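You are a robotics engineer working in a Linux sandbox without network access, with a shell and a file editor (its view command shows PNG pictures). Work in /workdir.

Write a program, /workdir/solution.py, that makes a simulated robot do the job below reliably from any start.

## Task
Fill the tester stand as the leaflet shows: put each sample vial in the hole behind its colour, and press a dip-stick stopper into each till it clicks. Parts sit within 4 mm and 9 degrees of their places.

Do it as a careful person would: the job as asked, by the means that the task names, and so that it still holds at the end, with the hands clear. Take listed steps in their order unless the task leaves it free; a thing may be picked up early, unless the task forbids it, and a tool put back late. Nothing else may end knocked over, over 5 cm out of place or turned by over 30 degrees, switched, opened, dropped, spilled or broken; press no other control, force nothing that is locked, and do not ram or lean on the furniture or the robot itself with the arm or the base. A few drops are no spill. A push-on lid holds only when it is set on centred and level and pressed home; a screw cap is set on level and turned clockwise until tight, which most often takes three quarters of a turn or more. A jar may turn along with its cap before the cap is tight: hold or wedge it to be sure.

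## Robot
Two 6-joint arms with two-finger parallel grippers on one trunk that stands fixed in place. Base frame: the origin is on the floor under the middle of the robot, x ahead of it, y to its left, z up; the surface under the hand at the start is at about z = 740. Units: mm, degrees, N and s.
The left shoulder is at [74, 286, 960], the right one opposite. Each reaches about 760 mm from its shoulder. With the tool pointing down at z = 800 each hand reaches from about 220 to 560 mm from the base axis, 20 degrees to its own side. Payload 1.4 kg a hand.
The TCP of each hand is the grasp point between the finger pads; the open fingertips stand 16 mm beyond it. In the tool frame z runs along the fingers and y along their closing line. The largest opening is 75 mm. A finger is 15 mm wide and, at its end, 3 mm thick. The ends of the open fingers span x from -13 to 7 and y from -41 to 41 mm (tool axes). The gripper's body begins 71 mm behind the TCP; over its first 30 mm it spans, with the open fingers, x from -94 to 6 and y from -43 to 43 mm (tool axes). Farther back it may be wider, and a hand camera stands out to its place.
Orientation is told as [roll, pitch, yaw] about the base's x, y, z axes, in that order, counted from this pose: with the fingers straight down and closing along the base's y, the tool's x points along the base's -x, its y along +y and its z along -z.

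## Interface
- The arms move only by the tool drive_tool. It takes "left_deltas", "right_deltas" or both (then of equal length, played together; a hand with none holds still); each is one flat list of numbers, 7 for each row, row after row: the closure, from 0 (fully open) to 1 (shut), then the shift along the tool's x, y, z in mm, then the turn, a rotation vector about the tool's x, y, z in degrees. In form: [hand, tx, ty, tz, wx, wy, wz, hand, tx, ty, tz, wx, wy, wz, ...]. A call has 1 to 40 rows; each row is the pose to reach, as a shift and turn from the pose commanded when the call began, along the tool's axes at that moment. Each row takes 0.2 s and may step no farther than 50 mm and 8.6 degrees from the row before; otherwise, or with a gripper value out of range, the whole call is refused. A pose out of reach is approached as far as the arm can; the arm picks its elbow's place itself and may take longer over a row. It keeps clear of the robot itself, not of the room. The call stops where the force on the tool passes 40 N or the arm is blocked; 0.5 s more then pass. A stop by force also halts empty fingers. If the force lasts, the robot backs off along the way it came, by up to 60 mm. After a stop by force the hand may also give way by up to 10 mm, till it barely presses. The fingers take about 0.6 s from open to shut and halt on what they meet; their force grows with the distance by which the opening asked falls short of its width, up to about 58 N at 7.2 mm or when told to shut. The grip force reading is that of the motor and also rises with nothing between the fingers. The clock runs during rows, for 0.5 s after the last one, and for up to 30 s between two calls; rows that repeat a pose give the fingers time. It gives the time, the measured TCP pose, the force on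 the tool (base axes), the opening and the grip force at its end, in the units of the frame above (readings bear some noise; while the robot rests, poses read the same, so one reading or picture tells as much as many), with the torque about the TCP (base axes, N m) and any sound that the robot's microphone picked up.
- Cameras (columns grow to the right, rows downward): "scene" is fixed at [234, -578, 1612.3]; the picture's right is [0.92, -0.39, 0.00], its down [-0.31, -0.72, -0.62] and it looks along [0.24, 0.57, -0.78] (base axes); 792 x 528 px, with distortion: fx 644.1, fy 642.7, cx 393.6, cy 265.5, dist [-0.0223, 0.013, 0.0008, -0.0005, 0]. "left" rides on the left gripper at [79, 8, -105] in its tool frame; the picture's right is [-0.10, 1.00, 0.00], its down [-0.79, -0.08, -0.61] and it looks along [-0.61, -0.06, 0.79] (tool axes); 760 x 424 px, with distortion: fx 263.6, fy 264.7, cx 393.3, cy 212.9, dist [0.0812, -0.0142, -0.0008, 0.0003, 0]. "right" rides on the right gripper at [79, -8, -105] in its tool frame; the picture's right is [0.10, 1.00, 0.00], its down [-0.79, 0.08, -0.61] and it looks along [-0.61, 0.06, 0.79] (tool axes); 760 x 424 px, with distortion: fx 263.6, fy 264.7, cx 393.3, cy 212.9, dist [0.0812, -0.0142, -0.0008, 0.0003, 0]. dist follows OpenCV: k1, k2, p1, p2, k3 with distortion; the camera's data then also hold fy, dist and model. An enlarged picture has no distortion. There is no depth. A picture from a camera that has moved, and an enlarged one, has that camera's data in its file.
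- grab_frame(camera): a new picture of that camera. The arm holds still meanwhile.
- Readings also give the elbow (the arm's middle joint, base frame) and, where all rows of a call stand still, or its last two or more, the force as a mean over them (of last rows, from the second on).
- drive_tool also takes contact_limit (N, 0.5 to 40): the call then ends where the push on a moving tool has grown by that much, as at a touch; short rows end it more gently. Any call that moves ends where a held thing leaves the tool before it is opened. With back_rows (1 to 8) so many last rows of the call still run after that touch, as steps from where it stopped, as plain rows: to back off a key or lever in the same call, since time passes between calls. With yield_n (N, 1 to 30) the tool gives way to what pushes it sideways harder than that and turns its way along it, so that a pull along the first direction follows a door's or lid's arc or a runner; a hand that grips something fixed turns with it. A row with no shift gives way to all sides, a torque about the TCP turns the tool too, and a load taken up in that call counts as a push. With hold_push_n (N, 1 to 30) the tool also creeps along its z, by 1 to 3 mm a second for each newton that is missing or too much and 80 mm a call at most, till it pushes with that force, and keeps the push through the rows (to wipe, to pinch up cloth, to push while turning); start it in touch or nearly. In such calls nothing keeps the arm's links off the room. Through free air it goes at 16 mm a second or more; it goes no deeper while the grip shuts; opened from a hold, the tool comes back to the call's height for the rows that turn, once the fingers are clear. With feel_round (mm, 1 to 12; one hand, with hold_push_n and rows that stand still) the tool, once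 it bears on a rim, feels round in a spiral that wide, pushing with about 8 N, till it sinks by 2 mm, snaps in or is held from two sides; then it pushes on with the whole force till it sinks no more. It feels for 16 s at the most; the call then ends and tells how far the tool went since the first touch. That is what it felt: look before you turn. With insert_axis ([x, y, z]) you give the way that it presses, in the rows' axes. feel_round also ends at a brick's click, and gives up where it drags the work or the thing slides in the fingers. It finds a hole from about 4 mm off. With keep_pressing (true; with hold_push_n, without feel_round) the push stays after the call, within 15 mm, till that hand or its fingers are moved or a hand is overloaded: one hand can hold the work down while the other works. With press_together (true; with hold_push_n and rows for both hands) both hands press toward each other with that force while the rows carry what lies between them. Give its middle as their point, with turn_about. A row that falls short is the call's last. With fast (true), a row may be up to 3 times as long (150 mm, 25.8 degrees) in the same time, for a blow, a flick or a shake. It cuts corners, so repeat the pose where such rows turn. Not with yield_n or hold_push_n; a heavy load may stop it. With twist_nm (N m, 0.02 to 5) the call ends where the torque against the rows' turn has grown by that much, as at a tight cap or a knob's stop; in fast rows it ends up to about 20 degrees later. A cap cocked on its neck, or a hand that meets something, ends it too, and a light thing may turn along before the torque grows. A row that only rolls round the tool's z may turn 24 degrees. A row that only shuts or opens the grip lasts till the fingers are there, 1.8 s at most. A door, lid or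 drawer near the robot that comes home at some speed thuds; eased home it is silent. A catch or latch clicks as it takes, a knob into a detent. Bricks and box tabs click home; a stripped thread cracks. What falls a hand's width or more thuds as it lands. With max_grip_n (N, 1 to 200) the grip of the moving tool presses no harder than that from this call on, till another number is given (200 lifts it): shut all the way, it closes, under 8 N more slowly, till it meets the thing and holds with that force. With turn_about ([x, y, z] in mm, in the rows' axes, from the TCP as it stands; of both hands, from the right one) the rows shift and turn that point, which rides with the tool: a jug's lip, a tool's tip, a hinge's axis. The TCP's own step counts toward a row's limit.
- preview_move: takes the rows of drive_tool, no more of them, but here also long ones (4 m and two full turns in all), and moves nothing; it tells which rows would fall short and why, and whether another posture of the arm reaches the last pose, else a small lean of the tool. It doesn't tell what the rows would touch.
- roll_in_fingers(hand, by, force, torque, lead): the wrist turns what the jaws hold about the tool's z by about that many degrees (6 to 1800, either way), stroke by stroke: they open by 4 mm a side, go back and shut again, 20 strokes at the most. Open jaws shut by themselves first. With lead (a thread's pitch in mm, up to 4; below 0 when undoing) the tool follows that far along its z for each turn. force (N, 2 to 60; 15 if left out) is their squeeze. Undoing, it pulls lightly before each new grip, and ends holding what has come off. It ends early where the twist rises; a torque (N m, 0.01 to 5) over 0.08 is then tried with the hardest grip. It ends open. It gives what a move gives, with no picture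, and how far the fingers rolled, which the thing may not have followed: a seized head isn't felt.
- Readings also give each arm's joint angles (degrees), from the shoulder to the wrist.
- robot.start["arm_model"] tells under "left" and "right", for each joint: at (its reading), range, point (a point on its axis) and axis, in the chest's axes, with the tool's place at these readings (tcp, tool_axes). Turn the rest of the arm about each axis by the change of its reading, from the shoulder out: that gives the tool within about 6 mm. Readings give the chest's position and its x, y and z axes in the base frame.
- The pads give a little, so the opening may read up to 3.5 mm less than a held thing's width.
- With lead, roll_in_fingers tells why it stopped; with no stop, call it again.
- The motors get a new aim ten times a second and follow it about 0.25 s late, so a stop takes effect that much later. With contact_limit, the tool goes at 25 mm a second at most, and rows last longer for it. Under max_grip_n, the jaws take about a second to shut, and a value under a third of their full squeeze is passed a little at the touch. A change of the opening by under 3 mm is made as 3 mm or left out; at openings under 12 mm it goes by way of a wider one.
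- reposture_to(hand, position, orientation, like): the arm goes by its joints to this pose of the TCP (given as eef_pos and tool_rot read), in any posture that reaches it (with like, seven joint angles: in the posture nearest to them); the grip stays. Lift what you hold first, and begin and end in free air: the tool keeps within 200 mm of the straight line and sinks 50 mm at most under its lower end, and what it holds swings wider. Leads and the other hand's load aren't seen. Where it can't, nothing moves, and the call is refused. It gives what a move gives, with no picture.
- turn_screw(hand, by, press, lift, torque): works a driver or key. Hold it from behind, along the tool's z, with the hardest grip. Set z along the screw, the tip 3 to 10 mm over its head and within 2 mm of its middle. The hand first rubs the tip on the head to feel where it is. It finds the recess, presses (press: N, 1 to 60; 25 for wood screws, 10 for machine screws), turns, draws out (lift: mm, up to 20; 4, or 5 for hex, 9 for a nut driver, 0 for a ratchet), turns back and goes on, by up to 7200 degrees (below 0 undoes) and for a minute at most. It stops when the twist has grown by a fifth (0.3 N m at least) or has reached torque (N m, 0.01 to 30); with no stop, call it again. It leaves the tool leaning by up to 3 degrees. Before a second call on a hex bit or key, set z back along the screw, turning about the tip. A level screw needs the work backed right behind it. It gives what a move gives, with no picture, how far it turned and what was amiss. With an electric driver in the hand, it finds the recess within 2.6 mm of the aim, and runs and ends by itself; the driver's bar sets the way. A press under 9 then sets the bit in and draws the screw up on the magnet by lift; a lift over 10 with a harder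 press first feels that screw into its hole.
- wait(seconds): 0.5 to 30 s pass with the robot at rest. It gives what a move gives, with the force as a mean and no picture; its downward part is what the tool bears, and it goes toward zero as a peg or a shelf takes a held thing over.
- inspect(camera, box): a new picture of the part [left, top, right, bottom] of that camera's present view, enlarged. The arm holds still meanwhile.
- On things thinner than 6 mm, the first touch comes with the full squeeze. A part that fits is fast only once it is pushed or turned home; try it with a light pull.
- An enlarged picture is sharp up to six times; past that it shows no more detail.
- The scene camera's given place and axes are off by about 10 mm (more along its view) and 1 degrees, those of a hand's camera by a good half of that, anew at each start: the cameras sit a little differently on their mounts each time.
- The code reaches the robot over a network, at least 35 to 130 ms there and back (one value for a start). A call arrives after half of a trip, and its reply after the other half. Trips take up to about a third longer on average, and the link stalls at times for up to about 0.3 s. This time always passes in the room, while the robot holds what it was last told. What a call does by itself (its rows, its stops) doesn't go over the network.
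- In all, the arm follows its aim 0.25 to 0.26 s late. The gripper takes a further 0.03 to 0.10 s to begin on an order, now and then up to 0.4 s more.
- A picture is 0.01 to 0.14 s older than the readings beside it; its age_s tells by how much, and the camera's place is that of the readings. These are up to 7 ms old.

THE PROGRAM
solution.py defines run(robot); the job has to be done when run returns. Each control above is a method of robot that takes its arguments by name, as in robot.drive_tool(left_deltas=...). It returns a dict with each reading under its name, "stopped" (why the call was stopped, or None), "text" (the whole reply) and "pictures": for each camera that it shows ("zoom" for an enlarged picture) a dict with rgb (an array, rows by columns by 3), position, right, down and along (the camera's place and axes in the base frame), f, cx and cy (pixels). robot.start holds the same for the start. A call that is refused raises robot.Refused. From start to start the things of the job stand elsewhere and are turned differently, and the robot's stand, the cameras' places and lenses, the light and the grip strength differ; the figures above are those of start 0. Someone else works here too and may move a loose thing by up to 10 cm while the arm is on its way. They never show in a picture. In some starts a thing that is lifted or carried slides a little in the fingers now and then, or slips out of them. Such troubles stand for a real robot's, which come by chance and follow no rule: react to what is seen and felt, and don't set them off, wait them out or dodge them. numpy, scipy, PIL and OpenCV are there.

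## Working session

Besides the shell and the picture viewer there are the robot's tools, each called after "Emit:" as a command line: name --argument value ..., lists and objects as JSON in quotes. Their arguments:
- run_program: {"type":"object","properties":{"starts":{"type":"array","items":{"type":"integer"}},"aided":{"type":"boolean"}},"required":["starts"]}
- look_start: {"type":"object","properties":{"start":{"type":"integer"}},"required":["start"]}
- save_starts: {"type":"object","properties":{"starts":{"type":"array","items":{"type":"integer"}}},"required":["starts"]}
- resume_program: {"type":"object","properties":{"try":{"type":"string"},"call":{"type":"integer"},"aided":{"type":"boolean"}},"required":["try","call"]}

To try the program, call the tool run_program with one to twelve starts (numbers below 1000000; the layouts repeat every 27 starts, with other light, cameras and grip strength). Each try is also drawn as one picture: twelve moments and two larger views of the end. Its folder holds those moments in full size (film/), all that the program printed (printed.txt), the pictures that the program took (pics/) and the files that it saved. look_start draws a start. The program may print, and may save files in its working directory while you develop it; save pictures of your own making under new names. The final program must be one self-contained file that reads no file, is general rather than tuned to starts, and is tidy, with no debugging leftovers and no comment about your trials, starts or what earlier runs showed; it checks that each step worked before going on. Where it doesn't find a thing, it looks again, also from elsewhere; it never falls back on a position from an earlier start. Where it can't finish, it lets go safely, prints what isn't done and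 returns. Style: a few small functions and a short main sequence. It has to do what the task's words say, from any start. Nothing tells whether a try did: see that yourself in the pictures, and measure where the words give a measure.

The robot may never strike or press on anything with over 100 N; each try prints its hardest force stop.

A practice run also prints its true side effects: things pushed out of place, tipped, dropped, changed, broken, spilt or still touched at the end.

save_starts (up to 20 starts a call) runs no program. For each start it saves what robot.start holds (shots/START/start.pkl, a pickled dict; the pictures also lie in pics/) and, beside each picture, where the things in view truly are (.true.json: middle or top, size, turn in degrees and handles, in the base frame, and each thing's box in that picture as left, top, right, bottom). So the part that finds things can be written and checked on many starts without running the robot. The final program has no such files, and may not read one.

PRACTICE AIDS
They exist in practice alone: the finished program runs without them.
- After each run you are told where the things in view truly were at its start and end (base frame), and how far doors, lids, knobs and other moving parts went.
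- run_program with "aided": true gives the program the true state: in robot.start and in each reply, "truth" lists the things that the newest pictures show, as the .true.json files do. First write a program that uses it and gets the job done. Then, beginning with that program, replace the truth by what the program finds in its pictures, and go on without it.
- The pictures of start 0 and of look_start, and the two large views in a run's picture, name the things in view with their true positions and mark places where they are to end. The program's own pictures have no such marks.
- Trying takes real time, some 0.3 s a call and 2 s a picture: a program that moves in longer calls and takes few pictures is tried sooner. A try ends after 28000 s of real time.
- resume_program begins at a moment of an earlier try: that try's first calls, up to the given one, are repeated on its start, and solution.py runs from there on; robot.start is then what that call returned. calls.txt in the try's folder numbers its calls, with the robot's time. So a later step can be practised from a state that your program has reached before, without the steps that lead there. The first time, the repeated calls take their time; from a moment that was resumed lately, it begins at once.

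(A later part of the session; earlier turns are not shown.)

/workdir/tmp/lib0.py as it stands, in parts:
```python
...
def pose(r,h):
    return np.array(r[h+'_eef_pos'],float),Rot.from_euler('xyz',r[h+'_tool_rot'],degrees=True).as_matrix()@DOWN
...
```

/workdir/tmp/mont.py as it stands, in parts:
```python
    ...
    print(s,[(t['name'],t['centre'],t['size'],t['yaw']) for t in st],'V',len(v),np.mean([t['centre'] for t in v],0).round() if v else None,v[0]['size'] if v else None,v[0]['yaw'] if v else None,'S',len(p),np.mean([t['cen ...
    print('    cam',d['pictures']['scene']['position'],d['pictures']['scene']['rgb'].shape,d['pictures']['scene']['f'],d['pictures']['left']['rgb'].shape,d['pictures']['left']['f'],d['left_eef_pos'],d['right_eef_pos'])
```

Emit:
run_program --starts '[3,7,18]' --aided true

```text
start 3: the program ran to its end; ended at 93 s after 112 calls; force stops 0; side effects: none; picture: runs/005_start3/film.png
truly, at the start (base frame, mm): marble tester stand middle [545.0, -69.0, 753.0], turned 22.0 degrees; pink sample vial middle [534.0, 103.0, 768.0], turned -92.0 degrees; green sample vial middle [495.0, 66.0, 768.0], turned -92.0 degrees; yellow sample vial middle [535.0, 141.0, 768.0], turned -92.0 degrees; purple sample vial middle [497.0, 142.0, 768.0], turned -92.0 degrees; orange sample vial middle [533.0, 65.0, 768.0], turned -92.0 degrees; blue sample vial middle [496.0, 104.0, 768.0], turned -92.0 degrees; dip-stick stopper middle [545.0, -193.0, 772.0], turned -82.0 degrees; dip-stick stopper middle [550.0, -231.0, 772.0], turned -82.0 degrees; dip-stick stopper middle [555.0, -269.0, 772.0], turned -82.0 degrees; dip-stick stopper middle [583.0, -188.0, 772.0], turned -82.0 degrees; dip-stick stopper middle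 [588.0, -226.0, 772.0], turned -82.0 degrees; dip-stick stopper middle [593.0, -263.0, 772.0], turned -82.0 degrees; stopper block middle [569.0, -228.0, 763.0], turned -82.0 degrees; vial block middle [515.0, 103.0, 748.0], turned -92.0 degrees; blue roll-on bottle middle [495.0, -448.0, 773.0], turned -90.0 degrees
truly, at the end (base frame, mm): marble tester stand middle [469.0, -63.0, 753.0], turned 22.0 degrees; pink sample vial middle [534.0, 103.0, 768.0], turned -92.0 degrees; green sample vial middle [495.0, 66.0, 768.0], turned -92.0 degrees; yellow sample vial middle [535.0, 141.0, 768.0], turned -92.0 degrees; purple sample vial middle [497.0, 142.0, 768.0], turned -92.0 degrees; orange sample vial middle [533.0, 65.0, 768.0], turned -92.0 degrees; blue sample vial middle [496.0, 104.0, 768.0], turned -92.0 degrees; dip-stick stopper middle [545.0, -193.0, 772.0], turned -82.0 degrees; dip-stick stopper middle [550.0, -231.0, 772.0], turned -82.0 degrees; dip-stick stopper middle [555.0, -269.0, 772.0], turned -82.0 degrees; dip-stick stopper middle [583.0, -188.0, 772.0], turned -82.0 degrees; dip-stick stopper middle [588.0, -226.0, 772.0], turned -82.0 degrees; dip-stick stopper middle [593.0, -263.0, 772.0], turned -82.0 degrees; blue roll-on bottle middle [495.0, -448.0, 773.0], turned -90.0 degrees; purple roll-on bottle middle [495.0, -504.0, 773.0], turned -90.0 degrees; red roll-on bottle middle [555.0, -448.0, 773.0], turned -90.0 degrees

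start 7: the program ran to its end; ended at 91 s after 112 calls; force stops 0; side effects: none; picture: runs/005_start7/film.png
truly, at the start (base frame, mm): marble tester stand middle [472.0, -40.0, 753.0], turned -60.0 degrees; pink sample vial middle [515.0, 172.0, 768.0], turned -119.0 degrees; green sample vial middle [464.0, 157.0, 768.0], turned -119.0 degrees; yellow sample vial middle [534.0, 205.0, 768.0], turned -119.0 degrees; purple sample vial middle [500.0, 223.0, 768.0], turned -119.0 degrees; orange sample vial middle [497.0, 139.0, 768.0], turned -119.0 degrees; blue sample vial middle [482.0, 190.0, 768.0], turned -119.0 degrees; dip-stick stopper middle [500.0, -216.0, 772.0], turned -84.0 degrees; dip-stick stopper middle [504.0, -254.0, 772.0], turned -84.0 degrees; dip-stick stopper middle [508.0, -292.0, 772.0], turned -84.0 degrees; dip-stick stopper middle [538.0, -212.0, 772.0], turned -84.0 degrees; dip-stick stopper middle [542.0, -250.0, 772.0], turned -84.0 degrees; dip-stick stopper middle [546.0, -288.0, 772.0], turned -84.0 degrees; purple roll-on bottle middle [445.0, -454.0, 773.0], turned -90.0 degrees; yellow roll-on bottle middle [445.0, -510.0, 773.0], turned -90.0 degrees; blue roll-on bottle middle [445.0, -398.0, 773.0], turned -90.0 degrees
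truly, at the end (base frame, mm): marble tester stand middle [472.0, -40.0, 753.0], turned -60.0 degrees; pink sample vial middle [515.0, 172.0, 768.0], turned -119.0 degrees; green sample vial middle [464.0, 157.0, 768.0], turned -119.0 degrees; yellow sample vial middle [534.0, 205.0, 768.0], turned -119.0 degrees; purple sample vial middle [500.0, 223.0, 768.0], turned -119.0 degrees; orange sample vial middle [497.0, 139.0, 768.0], turned -119.0 degrees; blue sample vial middle [482.0, 190.0, 768.0], turned -119.0 degrees; dip-stick stopper middle [500.0, -216.0, 772.0], turned -84.0 degrees; dip-stick stopper middle [504.0, -254.0, 772.0], turned -84.0 degrees; dip-stick stopper middle [508.0, -292.0, 772.0], turned -84.0 degrees; dip-stick stopper middle [538.0, -212.0, 772.0], turned -84.0 degrees; dip-stick stopper middle [542.0, -250.0, 772.0], turned -84.0 degrees; dip-stick stopper middle [546.0, -288.0, 772.0], turned -84.0 degrees; blue roll-on bottle middle [445.0, -398.0, 773.0], turned -90.0 degrees; purple roll-on bottle middle [445.0, -454.0, 773.0], turned -90.0 degrees; yellow roll-on bottle middle [445.0, -510.0, 773.0], turned -90.0 degrees

start 18: the program ran to its end; ended at 80 s after 112 calls; force stops 0; side effects: none; picture: runs/005_start18/film.png
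truly, at the start (base frame, mm): marble tester stand middle [561.0, 58.0, 753.0], turned -17.0 degrees; pink sample vial middle [533.0, 255.0, 768.0], turned -68.0 degrees; green sample vial middle [512.0, 206.0, 768.0], turned -68.0 degrees; yellow sample vial middle [519.0, 291.0, 768.0], turned -68.0 degrees; purple sample vial middle [484.0, 277.0, 768.0], turned -68.0 degrees; orange sample vial middle [547.0, 220.0, 768.0], turned -68.0 degrees; blue sample vial middle [498.0, 241.0, 768.0], turned -68.0 degrees; dip-stick stopper middle [505.0, -89.0, 772.0], turned -97.0 degrees; dip-stick stopper middle [501.0, -127.0, 772.0], turned -97.0 degrees; dip-stick stopper middle [496.0, -164.0, 772.0], turned -97.0 degrees; dip-stick stopper middle [543.0, -93.0, 772.0], turned -97.0 degrees; dip-stick stopper middle [538.0, -131.0, 772.0], turned -97.0 degrees; dip-stick stopper middle [534.0, -169.0, 772.0], turned -97.0 degrees; yellow roll-on bottle middle [545.0, -410.0, 773.0], turned -90.0 degrees; purple roll-on bottle middle [545.0, -354.0, 773.0], turned -90.0 degrees; blue roll-on bottle middle [545.0, -298.0, 773.0], turned -90.0 degrees
truly, at the end (base frame, mm): marble tester stand middle [561.0, 58.0, 753.0], turned -17.0 degrees; pink sample vial middle [533.0, 255.0, 768.0], turned -68.0 degrees; green sample vial middle [512.0, 206.0, 768.0], turned -68.0 degrees; yellow sample vial middle [519.0, 291.0, 768.0], turned -68.0 degrees; purple sample vial middle [484.0, 277.0, 768.0], turned -68.0 degrees; orange sample vial middle [547.0, 220.0, 768.0], turned -68.0 degrees; blue sample vial middle [498.0, 241.0, 768.0], turned -68.0 degrees; dip-stick stopper middle [505.0, -89.0, 772.0], turned -97.0 degrees; dip-stick stopper middle [501.0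, -127.0, 772.0], turned -97.0 degrees; dip-stick stopper middle [496.0, -164.0, 772.0], turned -97.0 degrees; dip-stick stopper middle [543.0, -93.0, 772.0], turned -97.0 degrees; dip-stick stopper middle [538.0, -131.0, 772.0], turned -97.0 degrees; dip-stick stopper middle [534.0, -169.0, 772.0], turned -97.0 degrees; purple roll-on bottle middle [545.0, -354.0, 773.0], turned -90.0 degrees; yellow roll-on bottle middle [545.0, -410.0, 773.0], turned -90.0 degrees; blue roll-on bottle middle [545.0, -298.0, 773.0], turned -90.0 degrees
```

```bash
cd /workdir; cat > tmp/util.py <<'E'
import cv2,numpy as np
def sheet(ims,cols,w,out='/workdir/tmp/a.png',flip=True,names=None):
    o=[]
    for i,im in enumerate(ims):
        im=np.ascontiguousarray(im[::-1,::-1,::-1] if flip else im[...,::-1]).astype('uint8'); s=w/im.shape[1]
        im=cv2.resize(im,(w,int(im.shape[0]*s)),interpolation=cv2.INTER_AREA if s<1 else cv2.INTER_CUBIC)
        if names: cv2.putText(im,str(names[i]),(4,14),0,.5,(0,0,255),1)
        o.append(im)
    h=max(i.shape[0] for i in o); o=[np.pad(i,((0,h-i.shape[0]),(0,0),(0,0))) for i in o]
    while len(o)%cols: o.append(o[0]*0)
    cv2.imwrite(out,np.vstack([np.hstack(o[i:i+cols]) for i in range(0,len(o),cols)]))
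E
python3 - <<'E'
import sys;sys.path.insert(0,'tmp')
from util import *
import pickle
L=pickle.load(open('runs/005_start3/log.pkl','rb'))
print([[t['centre'][0] for t in e['truth'] if 'marble' in t['name']] for e in L][:8])
M=pickle.load(open('runs/005_start18/log.pkl','rb'))
sheet([L[5]['zoom']['rgb'],L[16]['zoom']['rgb'],L[38]['zoom']['rgb'],M[5]['zoom']['rgb'],M[20]['zoom']['rgb'],M[42]['zoom']['rgb']],2,700)
E
```

```text
[[545.0], [545.0], [545.0], [545.0], [545.0], [469.0], [469.0], [469.0]]
```

View /workdir/tmp/a.png

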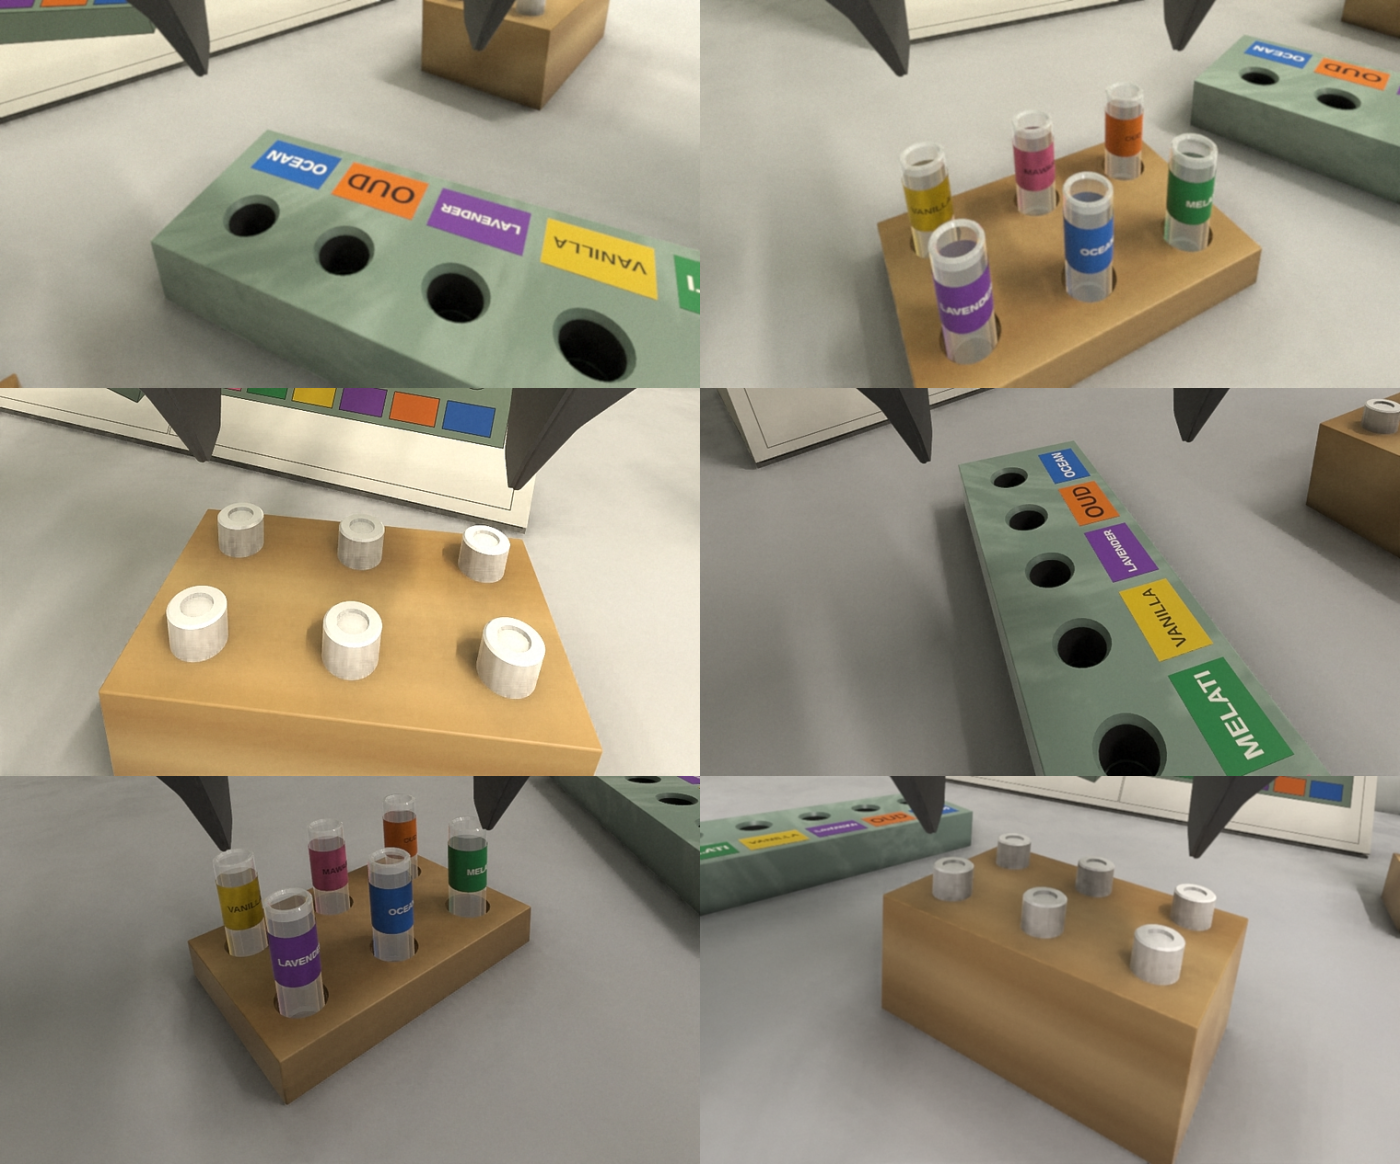

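```bash
cd /workdir; mkdir -p src; cat > tmp/vis0.py <<'E'
import cv2, numpy as np
from scipy.spatial.transform import Rotation as Rot
np.set_printoptions(precision=2,suppress=True,linewidth=200)
TABLE=740.
PAINT={'pink':(220,112,155),'green':(45,145,78),'yellow':(228,200,45),'purple':(128,72,165),'orange':(240,125,42),'blue':(48,110,195),
 'wood':(175,135,85),'marble':(135,162,140),'hole':(12,12,12),'grey':(170,170,170),'white':(225,225,225)}
ORDER=('pink','green','yellow','purple','orange','blue')
HSV={'pink':(336,16,.3,1),'green':(140,22,.42,1),'yellow':(51,9,.55,1),'purple':(276,20,.3,1),'orange':(23,9,.66,1),'blue':(214,16,.42,1),'wood':(33,11,.3,.72),'marble':(135,40,.08,.38)}
def frame(p=(0,0,0),R=np.eye(3)):
    T=np.eye(4);T[:3,:3]=R;T[:3,3]=p;return T
def turn(w): return cv2.Rodrigues(np.radians(np.asarray(w,float)))[0]
def apply(T,P): return np.asarray(P,float)@T[:3,:3].T+T[:3,3]
inv=np.linalg.inv
class View:
    def __init__(s,pic,white):
        s.pose=frame(pic['position'],Rot.from_matrix(np.c_[pic['right'],pic['down'],pic['along']]).as_matrix())
        s.f=np.array([pic['f'],pic.get('fy',pic['f'])]);s.c=np.array([pic['cx'],pic['cy']]);s.dist=pic.get('dist',np.zeros(5))
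        s.rgb=(pic['rgb']/white).astype(np.float32)
    def project(s,P):
        Q=(np.asarray(P,float)-s.pose[:3,3])@s.pose[:3,:3]
        z=np.maximum(Q[...,2],1);x,y=Q[...,0]/z,Q[...,1]/z
        k1,k2,p1,p2,_=s.dist;r2=np.minimum(x*x+y*y,4);g=1+k1*r2+k2*r2*r2
        return np.stack([x*g+2*p1*x*y+p2*(r2+2*x*x),y*g+p1*(r2+2*y*y)+2*p2*x*y],-1)*s.f+s.c
    def inside(s,uv,m=1):
        h,w=s.rgb.shape[:2]
        return (uv[...,0]>m)&(uv[...,0]<w-1-m)&(uv[...,1]>m)&(uv[...,1]<h-1-m)
def sample(im,uv):
    uv=np.asarray(uv,np.float32)
    if uv.ndim==2: return cv2.remap(im,uv[None],None,cv2.INTER_LINEAR)[0]
    return cv2.remap(im,uv,None,cv2.INTER_LINEAR)
def white_of(pic):
    a=pic['rgb'][20:150,150:600].reshape(-1,3).astype(float)
    a=a[(a.min(1)>50)&(a.max(1)<250)&(a.min(1)>.7*a.max(1))]
    return np.median(a/a.mean(1,keepdims=True),0)
def classes(v):
    h,s,val=cv2.split(cv2.cvtColor(cv2.GaussianBlur(v.rgb,(0,0),.8),cv2.COLOR_RGB2HSV))
    ref=np.percentile(val,80)
    C={k:(abs((h-a+180)%360-180)<b)&(s>c)&(s<=d)&(val>.15*ref) for k,(a,b,c,d) in HSV.items()}
    C['hole']=val<.25*ref; C['white']=(s<.22)&(val>.55*ref); C['any']=np.any([C[k] for k in ORDER],0)
    return {k:m.astype(np.float32) for k,m in C.items()}
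def search(v,marks,mid,reach,n=4,cell=3.):
    C=classes(v); pad=int(130/cell); N=int(reach/cell)
    g=np.arange(-N-pad,N+pad+1)*cell
    X,Y=np.meshgrid(mid[0]+g,mid[1]+g,indexing='ij')
    uv={z:v.project(np.dstack([X,Y,X*0+TABLE+z])) for z in {m[2] for m in marks}}
    M={(z,c):cv2.GaussianBlur(sample(C[c],uv[z]),(0,0),.8) for z,c in {(m[2],m[3]) for m in marks}}
    yaws=np.arange(0,360,5);S=np.zeros((len(yaws),2*N+1,2*N+1),np.float32)
    for a,yaw in enumerate(yaws):
        R=turn([0,0,yaw])[:2,:2]
        for x,y,z,c,w in marks:
            i,j=np.round(R@[x,y]/cell).astype(int)+pad
            S[a]+=w*M[z,c][i:i+2*N+1,j:j+2*N+1]
    S/=sum(m[4] for m in marks if m[4]>0)
    best,arg=S.max(0),S.argmax(0);out=[]
    for _ in range(n):
        i,j=np.unravel_index(best.argmax(),best.shape)
        out.append((best[i,j],frame([mid[0]+(i-N)*cell,mid[1]+(j-N)*cell,TABLE],turn([0,0,yaws[arg[i,j]]]))))
        best[max(0,i-6):i+7,max(0,j-6):j+7]=-9
    return out
HOLES=[np.array([34*(i-2.5),10.]) for i in range(6)]
SEATS=[np.array([38.*i,19.*j]) for j in(-1,1) for i in(-1,0,1)]
def stand_marks():
    m=[]
    for (x,y),c in zip(HOLES,ORDER):
        m+=[(x-7,-18,26,c,1),(x+7,-18,26,c,1),(x,y,26,'hole',1),(x+17,y,26,'marble',.3),(x,26,26,'marble',.3)]
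    return m
def chroma(a,b):
    d=np.array(PAINT[a],float)-PAINT[b]
    if 'hole' not in (a,b): d=d-d.mean()*.85
    return d/np.linalg.norm(d)**2
def line(a,b,out,d,step=3.,skip=2.):
    a,b=np.array(a,float),np.array(b,float);L=np.linalg.norm(b-a);t=(b-a)/L
    return [np.r_[a+t*s,t,out,d] for s in np.linspace(skip,L-skip,max(2,int(L/step)))]
def arc(c,r,angs,out,d):
    E=[]
    for a in angs:
        u=np.array([np.cos(a),np.sin(a),0]);E.append(np.r_[c+r*u,[-u[1],u[0],0],u*out[0]+[0,0,out[1]],d])
    return E
def box_outline(size,eye,d):
    h=np.array(size)/2;mid=np.array([0,0,h[2]]);e=eye-mid;E=[];I=np.eye(3)
    for k in range(3):
        i,j=(k+1)%3,(k+2)%3
        for a in(-1,1):
            for b in(-1,1):
                if (a*e[i]>h[i])!=(b*e[j]>h[j]):
                    c=mid+a*h[i]*I[i]+b*h[j]*I[j]
                    E+=line(c-h[k]*I[k],c+h[k]*I[k],a*I[i]+b*I[j],d)
    return E
def stand_edges(eye,g=(10,7.6,1.6,14.5,9,-18)):
    hy,hr,hd,lw,lh,ly=g
    E=box_outline((216,64,26),eye,chroma('marble','grey'))
    for (x,y),c in zip(HOLES,ORDER):
        d=chroma(c,'marble')
        for s in(-1,1):
            E+=line((x-lw,ly+s*lh,26),(x+lw,ly+s*lh,26),(0,s,0),d)+line((x+s*lw,ly-lh,26),(x+s*lw,ly+lh,26),(s,0,0),d)
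        a=np.arctan2(hy-eye[1],x-eye[0])
        E+=arc(np.array([x,hy,26-hd]),hr,a+np.linspace(-1.6,1.6,12),(1,0),chroma('hole','marble'))
    return np.array(E)
def measure(v,T,E,span):
    P=apply(T,E[:,:3]);uv=v.project(P)
    t=v.project(P+E[:,3:6]@T[:3,:3].T*.1)-uv;t/=np.linalg.norm(t,axis=1,keepdims=True)+1e-9
    n=t[:,::-1]*[1,-1];n*=np.sign(((v.project(P+E[:,6:9]@T[:3,:3].T*.1)-uv)*n).sum(1))[:,None]
    k=int(span*2)+6;s=np.arange(-k,k+1)*.5
    prof=sum(sample(v.rgb,(uv+t*o)[:,None]+n[:,None]*s[None,:,None]) for o in(-1.5,0,1.5))/3
    f=(prof*E[:,None,9:12]).sum(2)
    from scipy.ndimage import gaussian_filter1d
    gr=-gaussian_filter1d(f,2,axis=1,order=1,mode='nearest')*8
    w=gr*np.exp(-.5*(s/(span*1.2))**2)
    peak=(gr>=np.roll(gr,1,1))&(gr>np.roll(gr,-1,1))&(abs(s)<=span)
    i=np.clip(np.where(peak,w,-9).argmax(1),1,len(s)-2);r=np.arange(len(i))
    a,b,c=gr[r,i-1],gr[r,i],gr[r,i+1]
    off=s[i]+.25*(a-c)/np.minimum(a-2*b+c,-1e-9)
    seen=v.inside(uv,span+3)
    return P,uv,n,off,seen,seen&peak[r,i]&(b>.15)
def refine(v,T,edges,spans=(7,7,4,4,2,2,1,1)):
    T0=T.copy();tot=np.zeros(6)
    for span in spans:
        eye=apply(inv(T),v.pose[:3,3]);E=edges(eye)
        px=v.f[0]/np.linalg.norm(eye);sp=max(span*px,2.)
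        P,uv,n,off,seen,ok=measure(v,T,E,sp)
        if ok.sum()<12: return T,0,9
        c=P[ok].mean(0);I=np.eye(3)
        J=np.stack([((v.project(P+d*.01)-uv)*n).sum(1)*100 for d in list(I)+[np.cross(a,P-c)*np.pi/180 for a in I]],1)
        x=np.zeros(6);pr=np.diag([1/30,1/30,1/30,1/4,1/4,1/10])**2
        for sc in(1,.7,.5,.35,.25,.25):
            sig=max(sp*sc,.5);w=ok/(1+((off-J@x)/sig)**2)**2/sig**2
            x=np.linalg.solve(J.T@(J*w[:,None])+pr,J.T@(w*off)-pr@tot)
        tot+=x;R=turn(x[3:]);T=frame(c+x[:3]-R@c,R)@T
    res=off-J@x;good=ok&(abs(res)<max(1,.5*px))
    return T,good.sum()/max(seen.sum(),60),np.sqrt(np.mean(res[good]**2))
def draw(v,T,edges):
    im=np.clip(v.rgb,0,255).astype('uint8').copy()
    for u in v.project(apply(T,edges(apply(inv(T),v.pose[:3,3]))[:,:3])):
        if abs(u).max()<5000: cv2.circle(im,tuple(np.round(u).astype(int)),1,(255,0,0),-1)
    return im
E
cat > tmp/t1.py <<'E'
import sys,pickle,time;sys.path.insert(0,'tmp')
from vis0 import *;from util import *
res={}
for s in (3,7,18):
    L=pickle.load(open(f'runs/005_start{s}/log.pkl','rb'));st=pickle.load(open(f'shots/{s}/start.pkl','rb'))
    for k,e in enumerate(L):
        h=e['h'];v=View(e['pic'],white_of(st['pictures'][h]))
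        tr=[t for t in e['truth'] if 'marble' in t['name']][0];Tt=frame(tr['centre'][:2]+[740],turn([0,0,tr['yaw']]))
        t=time.time();c=search(v,stand_marks(),(530,0),300,n=2)
        T,q,rms=max([refine(v,T,stand_edges) for sc,T in c],key=lambda a:a[1])
        cam=Tt@inv(T)@v.pose;D=cam@inv(v.pose);p=np.array(e['r'][h+'_eef_pos'])
        if e['tgt']=='stand' and s!=7 and k%2==0: print(s,h[0],k,'sc %.2f %.2f q %.2f rms %.2f'%(c[0][0],c[1][0],q,rms),'dTCP',apply(D,p)-p,'rot',Rot.from_matrix(D[:3,:3]).as_rotvec(degrees=True),'%.1fs'%(time.time()-t))
        if q>.6: res.setdefault((s,h),[]).append(dict(r={k:v for k,v in e['r'].items() if k!='truth'},read=v.pose,true=cam,T=T,Tt=Tt,k=k,tgt=e['tgt']))
pickle.dump(res,open('tmp/res1.pkl','wb'));print({k:len(v) for k,v in res.items()})
E
python3 tmp/t1.py
```

```text
3 l 0 sc 0.76 0.63 q 0.77 rms 0.43 dTCP [-1.38 -4.05  0.43] rot [1.78 0.2  1.08] 0.4s
3 l 2 sc 0.79 0.64 q 0.69 rms 0.39 dTCP [-2.28  3.34 -1.42] rot [1.47 1.3  0.15] 0.3s
3 l 4 sc 0.79 0.39 q 0.73 rms 0.39 dTCP [-4.17  3.38 -2.48] rot [1.2  0.85 0.25] 0.3s
3 l 6 sc 0.59 0.52 q 0.80 rms 0.37 dTCP [-3.14  4.29 -5.16] rot [0.48 0.62 0.58] 0.4s
3 l 8 sc 0.51 0.29 q 0.78 rms 0.38 dTCP [-3.63  5.62 -6.28] rot [0.41 0.52 0.52] 0.3s
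3 l 10 sc 0.83 0.65 q 0.74 rms 0.39 dTCP [-2.69  3.84 -1.57] rot [0.77 0.9  0.73] 0.4s
3 r 22 sc 0.84 0.40 q 0.83 rms 0.42 dTCP [  3.94  17.09 -10.96] rot [-4.22 -3.08 -0.16] 0.3s
3 r 24 sc 0.60 0.47 q 0.75 rms 0.39 dTCP [ 7.11 14.15 -1.99] rot [-5.14 -1.37  0.  ] 0.3s
3 r 26 sc 0.58 0.37 q 0.83 rms 0.28 dTCP [13.35  1.67 -6.52] rot [ 0.9  -0.49 -0.1 ] 0.4s
3 r 28 sc 0.47 0.44 q 0.31 rms 0.38 dTCP [-105.23 -250.81   18.96] rot [ -6.96   2.82 116.31] 0.3s
3 r 30 sc 0.62 0.56 q 0.49 rms 0.35 dTCP [ -63.67 -342.49  -58.48] rot [ 10.83  -8.72 117.68] 0.4s
3 r 32 sc 0.86 0.40 q 0.79 rms 0.35 dTCP [ 6.18 15.17 -6.15] rot [-5.23 -2.15 -0.03] 0.4s
18 l 0 sc 0.84 0.39 q 0.76 rms 0.36 dTCP [-1.35  9.36  6.28] rot [-0.05  1.12 -3.25] 0.4s
18 l 2 sc 0.87 0.41 q 0.71 rms 0.42 dTCP [-1.91 17.17 -2.97] rot [-2.71  1.23 -2.71] 0.4s
18 l 4 sc 0.82 0.40 q 0.73 rms 0.31 dTCP [-0.51 10.42  3.9 ] rot [ 2.09  0.7  -3.49] 0.4s
18 l 6 sc 0.70 0.35 q 0.79 rms 0.31 dTCP [-6.11  9.91  0.52] rot [ 3.3   0.97 -3.15] 0.4s
18 l 8 sc 0.69 0.35 q 0.78 rms 0.42 dTCP [-6.72 12.68  1.56] rot [ 4.64  1.53 -3.56] 0.4s
18 l 10 sc 0.86 0.40 q 0.68 rms 0.42 dTCP [-0.37 15.69 -6.51] rot [-3.87  0.73 -2.56] 0.3s
18 r 22 sc 0.62 0.38 q 0.87 rms 0.24 dTCP [-8.94  7.81  2.12] rot [ 0.29 -4.97  0.43] 0.3s
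18 r 24 sc 0.62 0.35 q 0.90 rms 0.30 dTCP [-12.35   6.1    7.42] rot [ 0.62 -4.35  0.11] 0.4s
18 r 26 sc 0.61 0.41 q 0.91 rms 0.30 dTCP [-11.11   8.33   6.85] rot [ 0.59 -4.55 -0.01] 0.4s
18 r 28 sc 0.67 0.29 q 0.97 rms 0.34 dTCP [-13.58   3.74   6.96] rot [ 0.51 -3.98 -0.29] 0.4s
18 r 30 sc 0.45 0.25 q 0.98 rms 0.37 dTCP [-16.06   6.21   9.01] rot [ 1.03 -4.2  -0.77] 0.4s
18 r 32 sc 0.55 0.44 q 0.81 rms 0.28 dTCP [-10.45   6.15   5.69] rot [ 0.64 -4.58  0.44] 0.4s
{(3, 'left'): 19, (3, 'right'): 11, (7, 'left'): 14, (7, 'right'): 11, (18, 'left'): 17, (18, 'right'): 18}
```

```bash
cd /workdir; cat > tmp/kin0.py <<'E'
from vis0 import *
DOWN=np.diag([-1.,1,-1])
IDX=[0,1,3,4,5,6]
def fk(m,q):
    T=np.eye(4);J=[]
    for i,a in zip(IDX,q):
        p=np.array(m['point'][i])+[0,0,960];ax=np.array(m['axis'][i])
        J.append((apply(T,p),T[:3,:3]@ax))
        R=turn(ax*(a-m['at'][i]));T=T@frame(p-R@p,R)
    T=T@frame(np.array(m['tcp'])+[0,0,960],np.array(m['tool_axes']).T)
    return T,np.array([np.r_[np.cross(a,T[:3,3]-p)*np.pi/180,a] for p,a in J]).T
def diff(A,B): return np.r_[A[:3,3]-B[:3,3],Rot.from_matrix(A[:3,:3]@B[:3,:3].T).as_rotvec(degrees=True)]
def ik(m,T,q):
    q=np.array(q,float)
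    for _ in range(20):
        A,J=fk(m,q);q+=np.clip(np.linalg.solve(J,diff(T,A)),-10,10)
    return q
def tool(r,h): return frame(r[h+'_eef_pos'],Rot.from_euler('xyz',r[h+'_tool_rot'],degrees=True).as_matrix()@DOWN)
E
python3 - <<'E'
import sys,pickle;sys.path.insert(0,'tmp')
from kin0 import *
np.set_printoptions(precision=1)
res=pickle.load(open('tmp/res1.pkl','rb'))
for (s,h),L in res.items():
    if (s,h) not in [(3,'right'),(18,'left'),(7,'left'),(18,'right')]: continue
    m=pickle.load(open(f'shots/{s}/start.pkl','rb'))['arm_model'][h]
    print(s,h,'fk err',np.abs([diff(fk(m,np.array(e['r'][h+'_joint angles'])[IDX])[0],tool(e['r'],h)) for e in L]).max(0), 'mount',(inv(tool(L[0]['r'],h))@L[0]['read'])[:3,3])
    for e in L[:11]:
        q=np.array(e['r'][h+'_joint angles'])[IDX];T=fk(m,q)[0]
        print('  ',q,ik(m,e['true']@inv(e['read'])@T,q)-q)
E
```

```text
3 right fk err [0.3 0.3 0.5 0.1 0.1 0.1] mount [  79.2   -6.3 -105.2]
   [25.5 24.3 84.  71.5 89.9  0. ] [ 4.2  2.2 -0.7 -2.1  5.2  4.3]
   [25.6 34.8 80.6 54.6 90.   0.2] [ 3.5  3.7 -4.3  1.1  6.   2.6]
   [25.4 40.2 77.  43.  89.9 -0.1] [ 3.   4.4 -7.1  3.9  5.9  1.2]
   [ 25.   40.6  76.4  43.9  83.6 -19.2] [ 0.9  2.7 -3.3  0.5  0.7  0.8]
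   [26.1 40.8 76.2 44.  96.7 19.4] [-0.7  2.6 -2.9 -0.6 -0.8 -0.4]
   [25.5 38.8 93.7 12.9 90.1  0.1] [-0.   2.6 -3.6  0.6 -0.4  0.5]
   [25.5 35.1 81.  54.2 90.  -0.1] [ 3.6  3.8 -4.6  1.5  6.1  2.7]
   [ 8.  29.6 88.9 51.4 89.9  0. ] [ 0.1  3.  -2.7 -0.5 -0.1  0.1]
   [ 8.  35.  85.9 39.4 89.9  0. ] [-0.   3.2 -3.9  0.6 -0.1  0.2]
   [  7.5  35.4  85.2  40.2  83.4 -19.5] [ 0.9  2.9 -3.4  0.6  0.5  0.7]
   [ 8.  30.2 88.7 51.4 90.  -0.1] [ 0.2  3.  -2.8 -0.5  0.   0.2]
7 left fk err [0.6 0.5 0.6 0.1 0.1 0.1] mount [  79.     7.5 -103.8]
   [39.3 23.5 85.5 70.8 89.9  0.1] [-1.   1.6 -0.9 -0.4 -0.9 -3. ]
   [39.6 39.5 78.8 41.9 90.1  0.2] [-2.4  3.8 -6.1  4.8 -4.3 -3.1]
   [40.2 40.1 77.5 43.4 96.6 19.4] [-0.   0.9 -0.6 -0.2  0.7 -2.4]
   [ 38.9  40.   77.8  43.2  83.1 -19.3] [-2.3  3.9 -5.6  4.  -4.9 -3. ]
   [39.4 45.6 74.8 29.6 89.8 -0.2] [ 0.3  1.2 -1.4  0.5  1.4 -2.4]
   [40.8 46.5 73.2 30.9 98.1 14. ] [ 0.   1.1 -1.2  0.3  0.9 -2.6]
   [ 38.2  46.7  73.   31.1  81.8 -14.2] [-1.9  1.7 -0.9 -1.  -4.7 -1.1]
   [39.5 39.8 90.4 10.4 89.9 -0.1] [ 0.3  1.3 -1.5  0.6  1.  -2.7]
   [39.4 38.2 94.7 12.3 89.8 -0.2] [-2.   2.  -4.5  5.5 -3.7 -2.1]
   [ 15.1  22.5 105.1  32.5  89.9  -0.1] [-1.   4.  -3.4  1.3 -2.7 -2.1]
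   [ 15.7  23.  104.1  33.9  96.7  19.4] [ 0.4 -0.2  0.2 -0.5  1.  -2. ]
18 left fk err [0.5 0.7 0.5 0.1 0.1 0.1] mount [  79.2    7.2 -103.7]
   [25.7 28.5 77.5 73.5 89.8  0.1] [-1.  -0.3 -0.8  2.1 -0.5 -4.2]
   [25.8 39.2 73.4 57.2 90.   0. ] [-3.6 -2.6  6.8 -5.5 -5.7 -5. ]
   [25.8 44.7 69.3 46.2 90.   0.1] [-3.  -1.9  4.1 -2.  -4.7 -4.3]
   [26.3 45.6 67.5 47.7 96.6 19.3] [ 0.  -0.4 -0.7  2.9  0.6 -3.7]
   [ 25.4  45.4  68.1  47.3  83.7 -19.1] [-0.6  0.4 -1.9  3.5  0.2 -4.4]
   [25.6 51.3 64.2 34.5 89.7 -0.3] [-0.4 -0.6  0.3  2.   0.5 -4.3]
   [26.9 52.4 62.3 36.  97.6 13.9] [-0.1 -0.7  0.6  1.9  0.7 -4.1]
   [ 24.5  52.2  63.1  35.4  82.1 -14.2] [-0.5 -0.2 -0.5  2.6  0.3 -4.4]
   [25.5 44.2 82.6 13.4 89.7 -0.1] [-0.4 -0.5 -1.2  5.   0.4 -5.3]
   [25.7 42.7 86.9 15.8 89.8 -0.1] [-2.4 -0.5  2.8 -2.3 -4.2 -2.4]
   [25.8 39.5 73.6 57.  89.9 -0.1] [-3.2 -2.1  5.1 -3.7 -4.8 -5. ]
18 right fk err [0.4 0.4 0.5 0.1 0.1 0.1] mount [  78.7   -7.  -105.1]
   [35.3 46.  49.3 84.5 89.7  0. ] [ 2.5 -6.5 10.1 -7.7  2.8  2. ]
   [35.4 52.  51.2 66.7 89.9  0.1] [ 2.1 -7.2 11.6 -8.5  2.5  1.3]
   [35.5 55.2 50.1 54.6 89.8  0. ] [ 2.1 -7.3 12.3 -8.9  2.7  1.1]
   [ 35.1  55.8  49.4  55.7  83.6 -19.1] [ 1.7 -7.8 13.5 -9.6  2.5  0.9]
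   [36.  56.  48.7 56.1 96.6 19.4] [ 2.3 -6.8 11.7 -8.7  2.9  1.3]
   [35.5 58.4 50.9 40.4 90.2 -0.1] [ 2.2 -7.2 13.1 -9.7  3.1  1. ]
   [ 34.3  59.1  49.8  41.7  82.2 -14. ] [ 1.8 -7.4 13.5 -9.7  2.7  0.8]
   [36.7 59.4 49.3 41.9 97.8 13.9] [ 2.1 -7.  12.7 -9.5  2.9  1. ]
   [35.6 59.3 53.7 27.  90.3  0.2] [  2.2  -6.9  13.  -10.1   3.2   1.1]
   [35.6 56.9 61.2 27.2 90.1  0. ] [ 2.  -6.1 11.2 -8.9  2.8  0.9]
   [35.4 53.3 49.9 67.1 90.3 -0.3] [ 2.1 -7.2 11.8 -8.6  2.5  1.2]
```

```bash
cd /workdir; python3 - <<'E'
import sys,pickle;sys.path.insert(0,'tmp')
from kin0 import *;from util import *
res=pickle.load(open('tmp/res1.pkl','rb'))
ims=[]
for s,h,ks in ((3,'right',(24,26)),(18,'left',(2,5))):
  L=pickle.load(open(f'runs/005_start{s}/log.pkl','rb'))
  for e in res[s,h]:
    if e['k'] in ks:
        v=View(L[e['k']]['pic'],np.ones(3))
        im=draw(v,e['T'],stand_edges)
        D=e['T']@inv(e['Tt'])
        for t in L[e['k']]['truth']:
            u=v.project(apply(D,t['centre'][:2]+[t['foot_top_z'][1]]))
            if abs(u).max()<3000: cv2.circle(im,tuple(np.round(u).astype(int)),3,(0,255,255),1)
        ims.append(im[:280])
sheet(ims,2,760)
E
```

```text
(no output)
```

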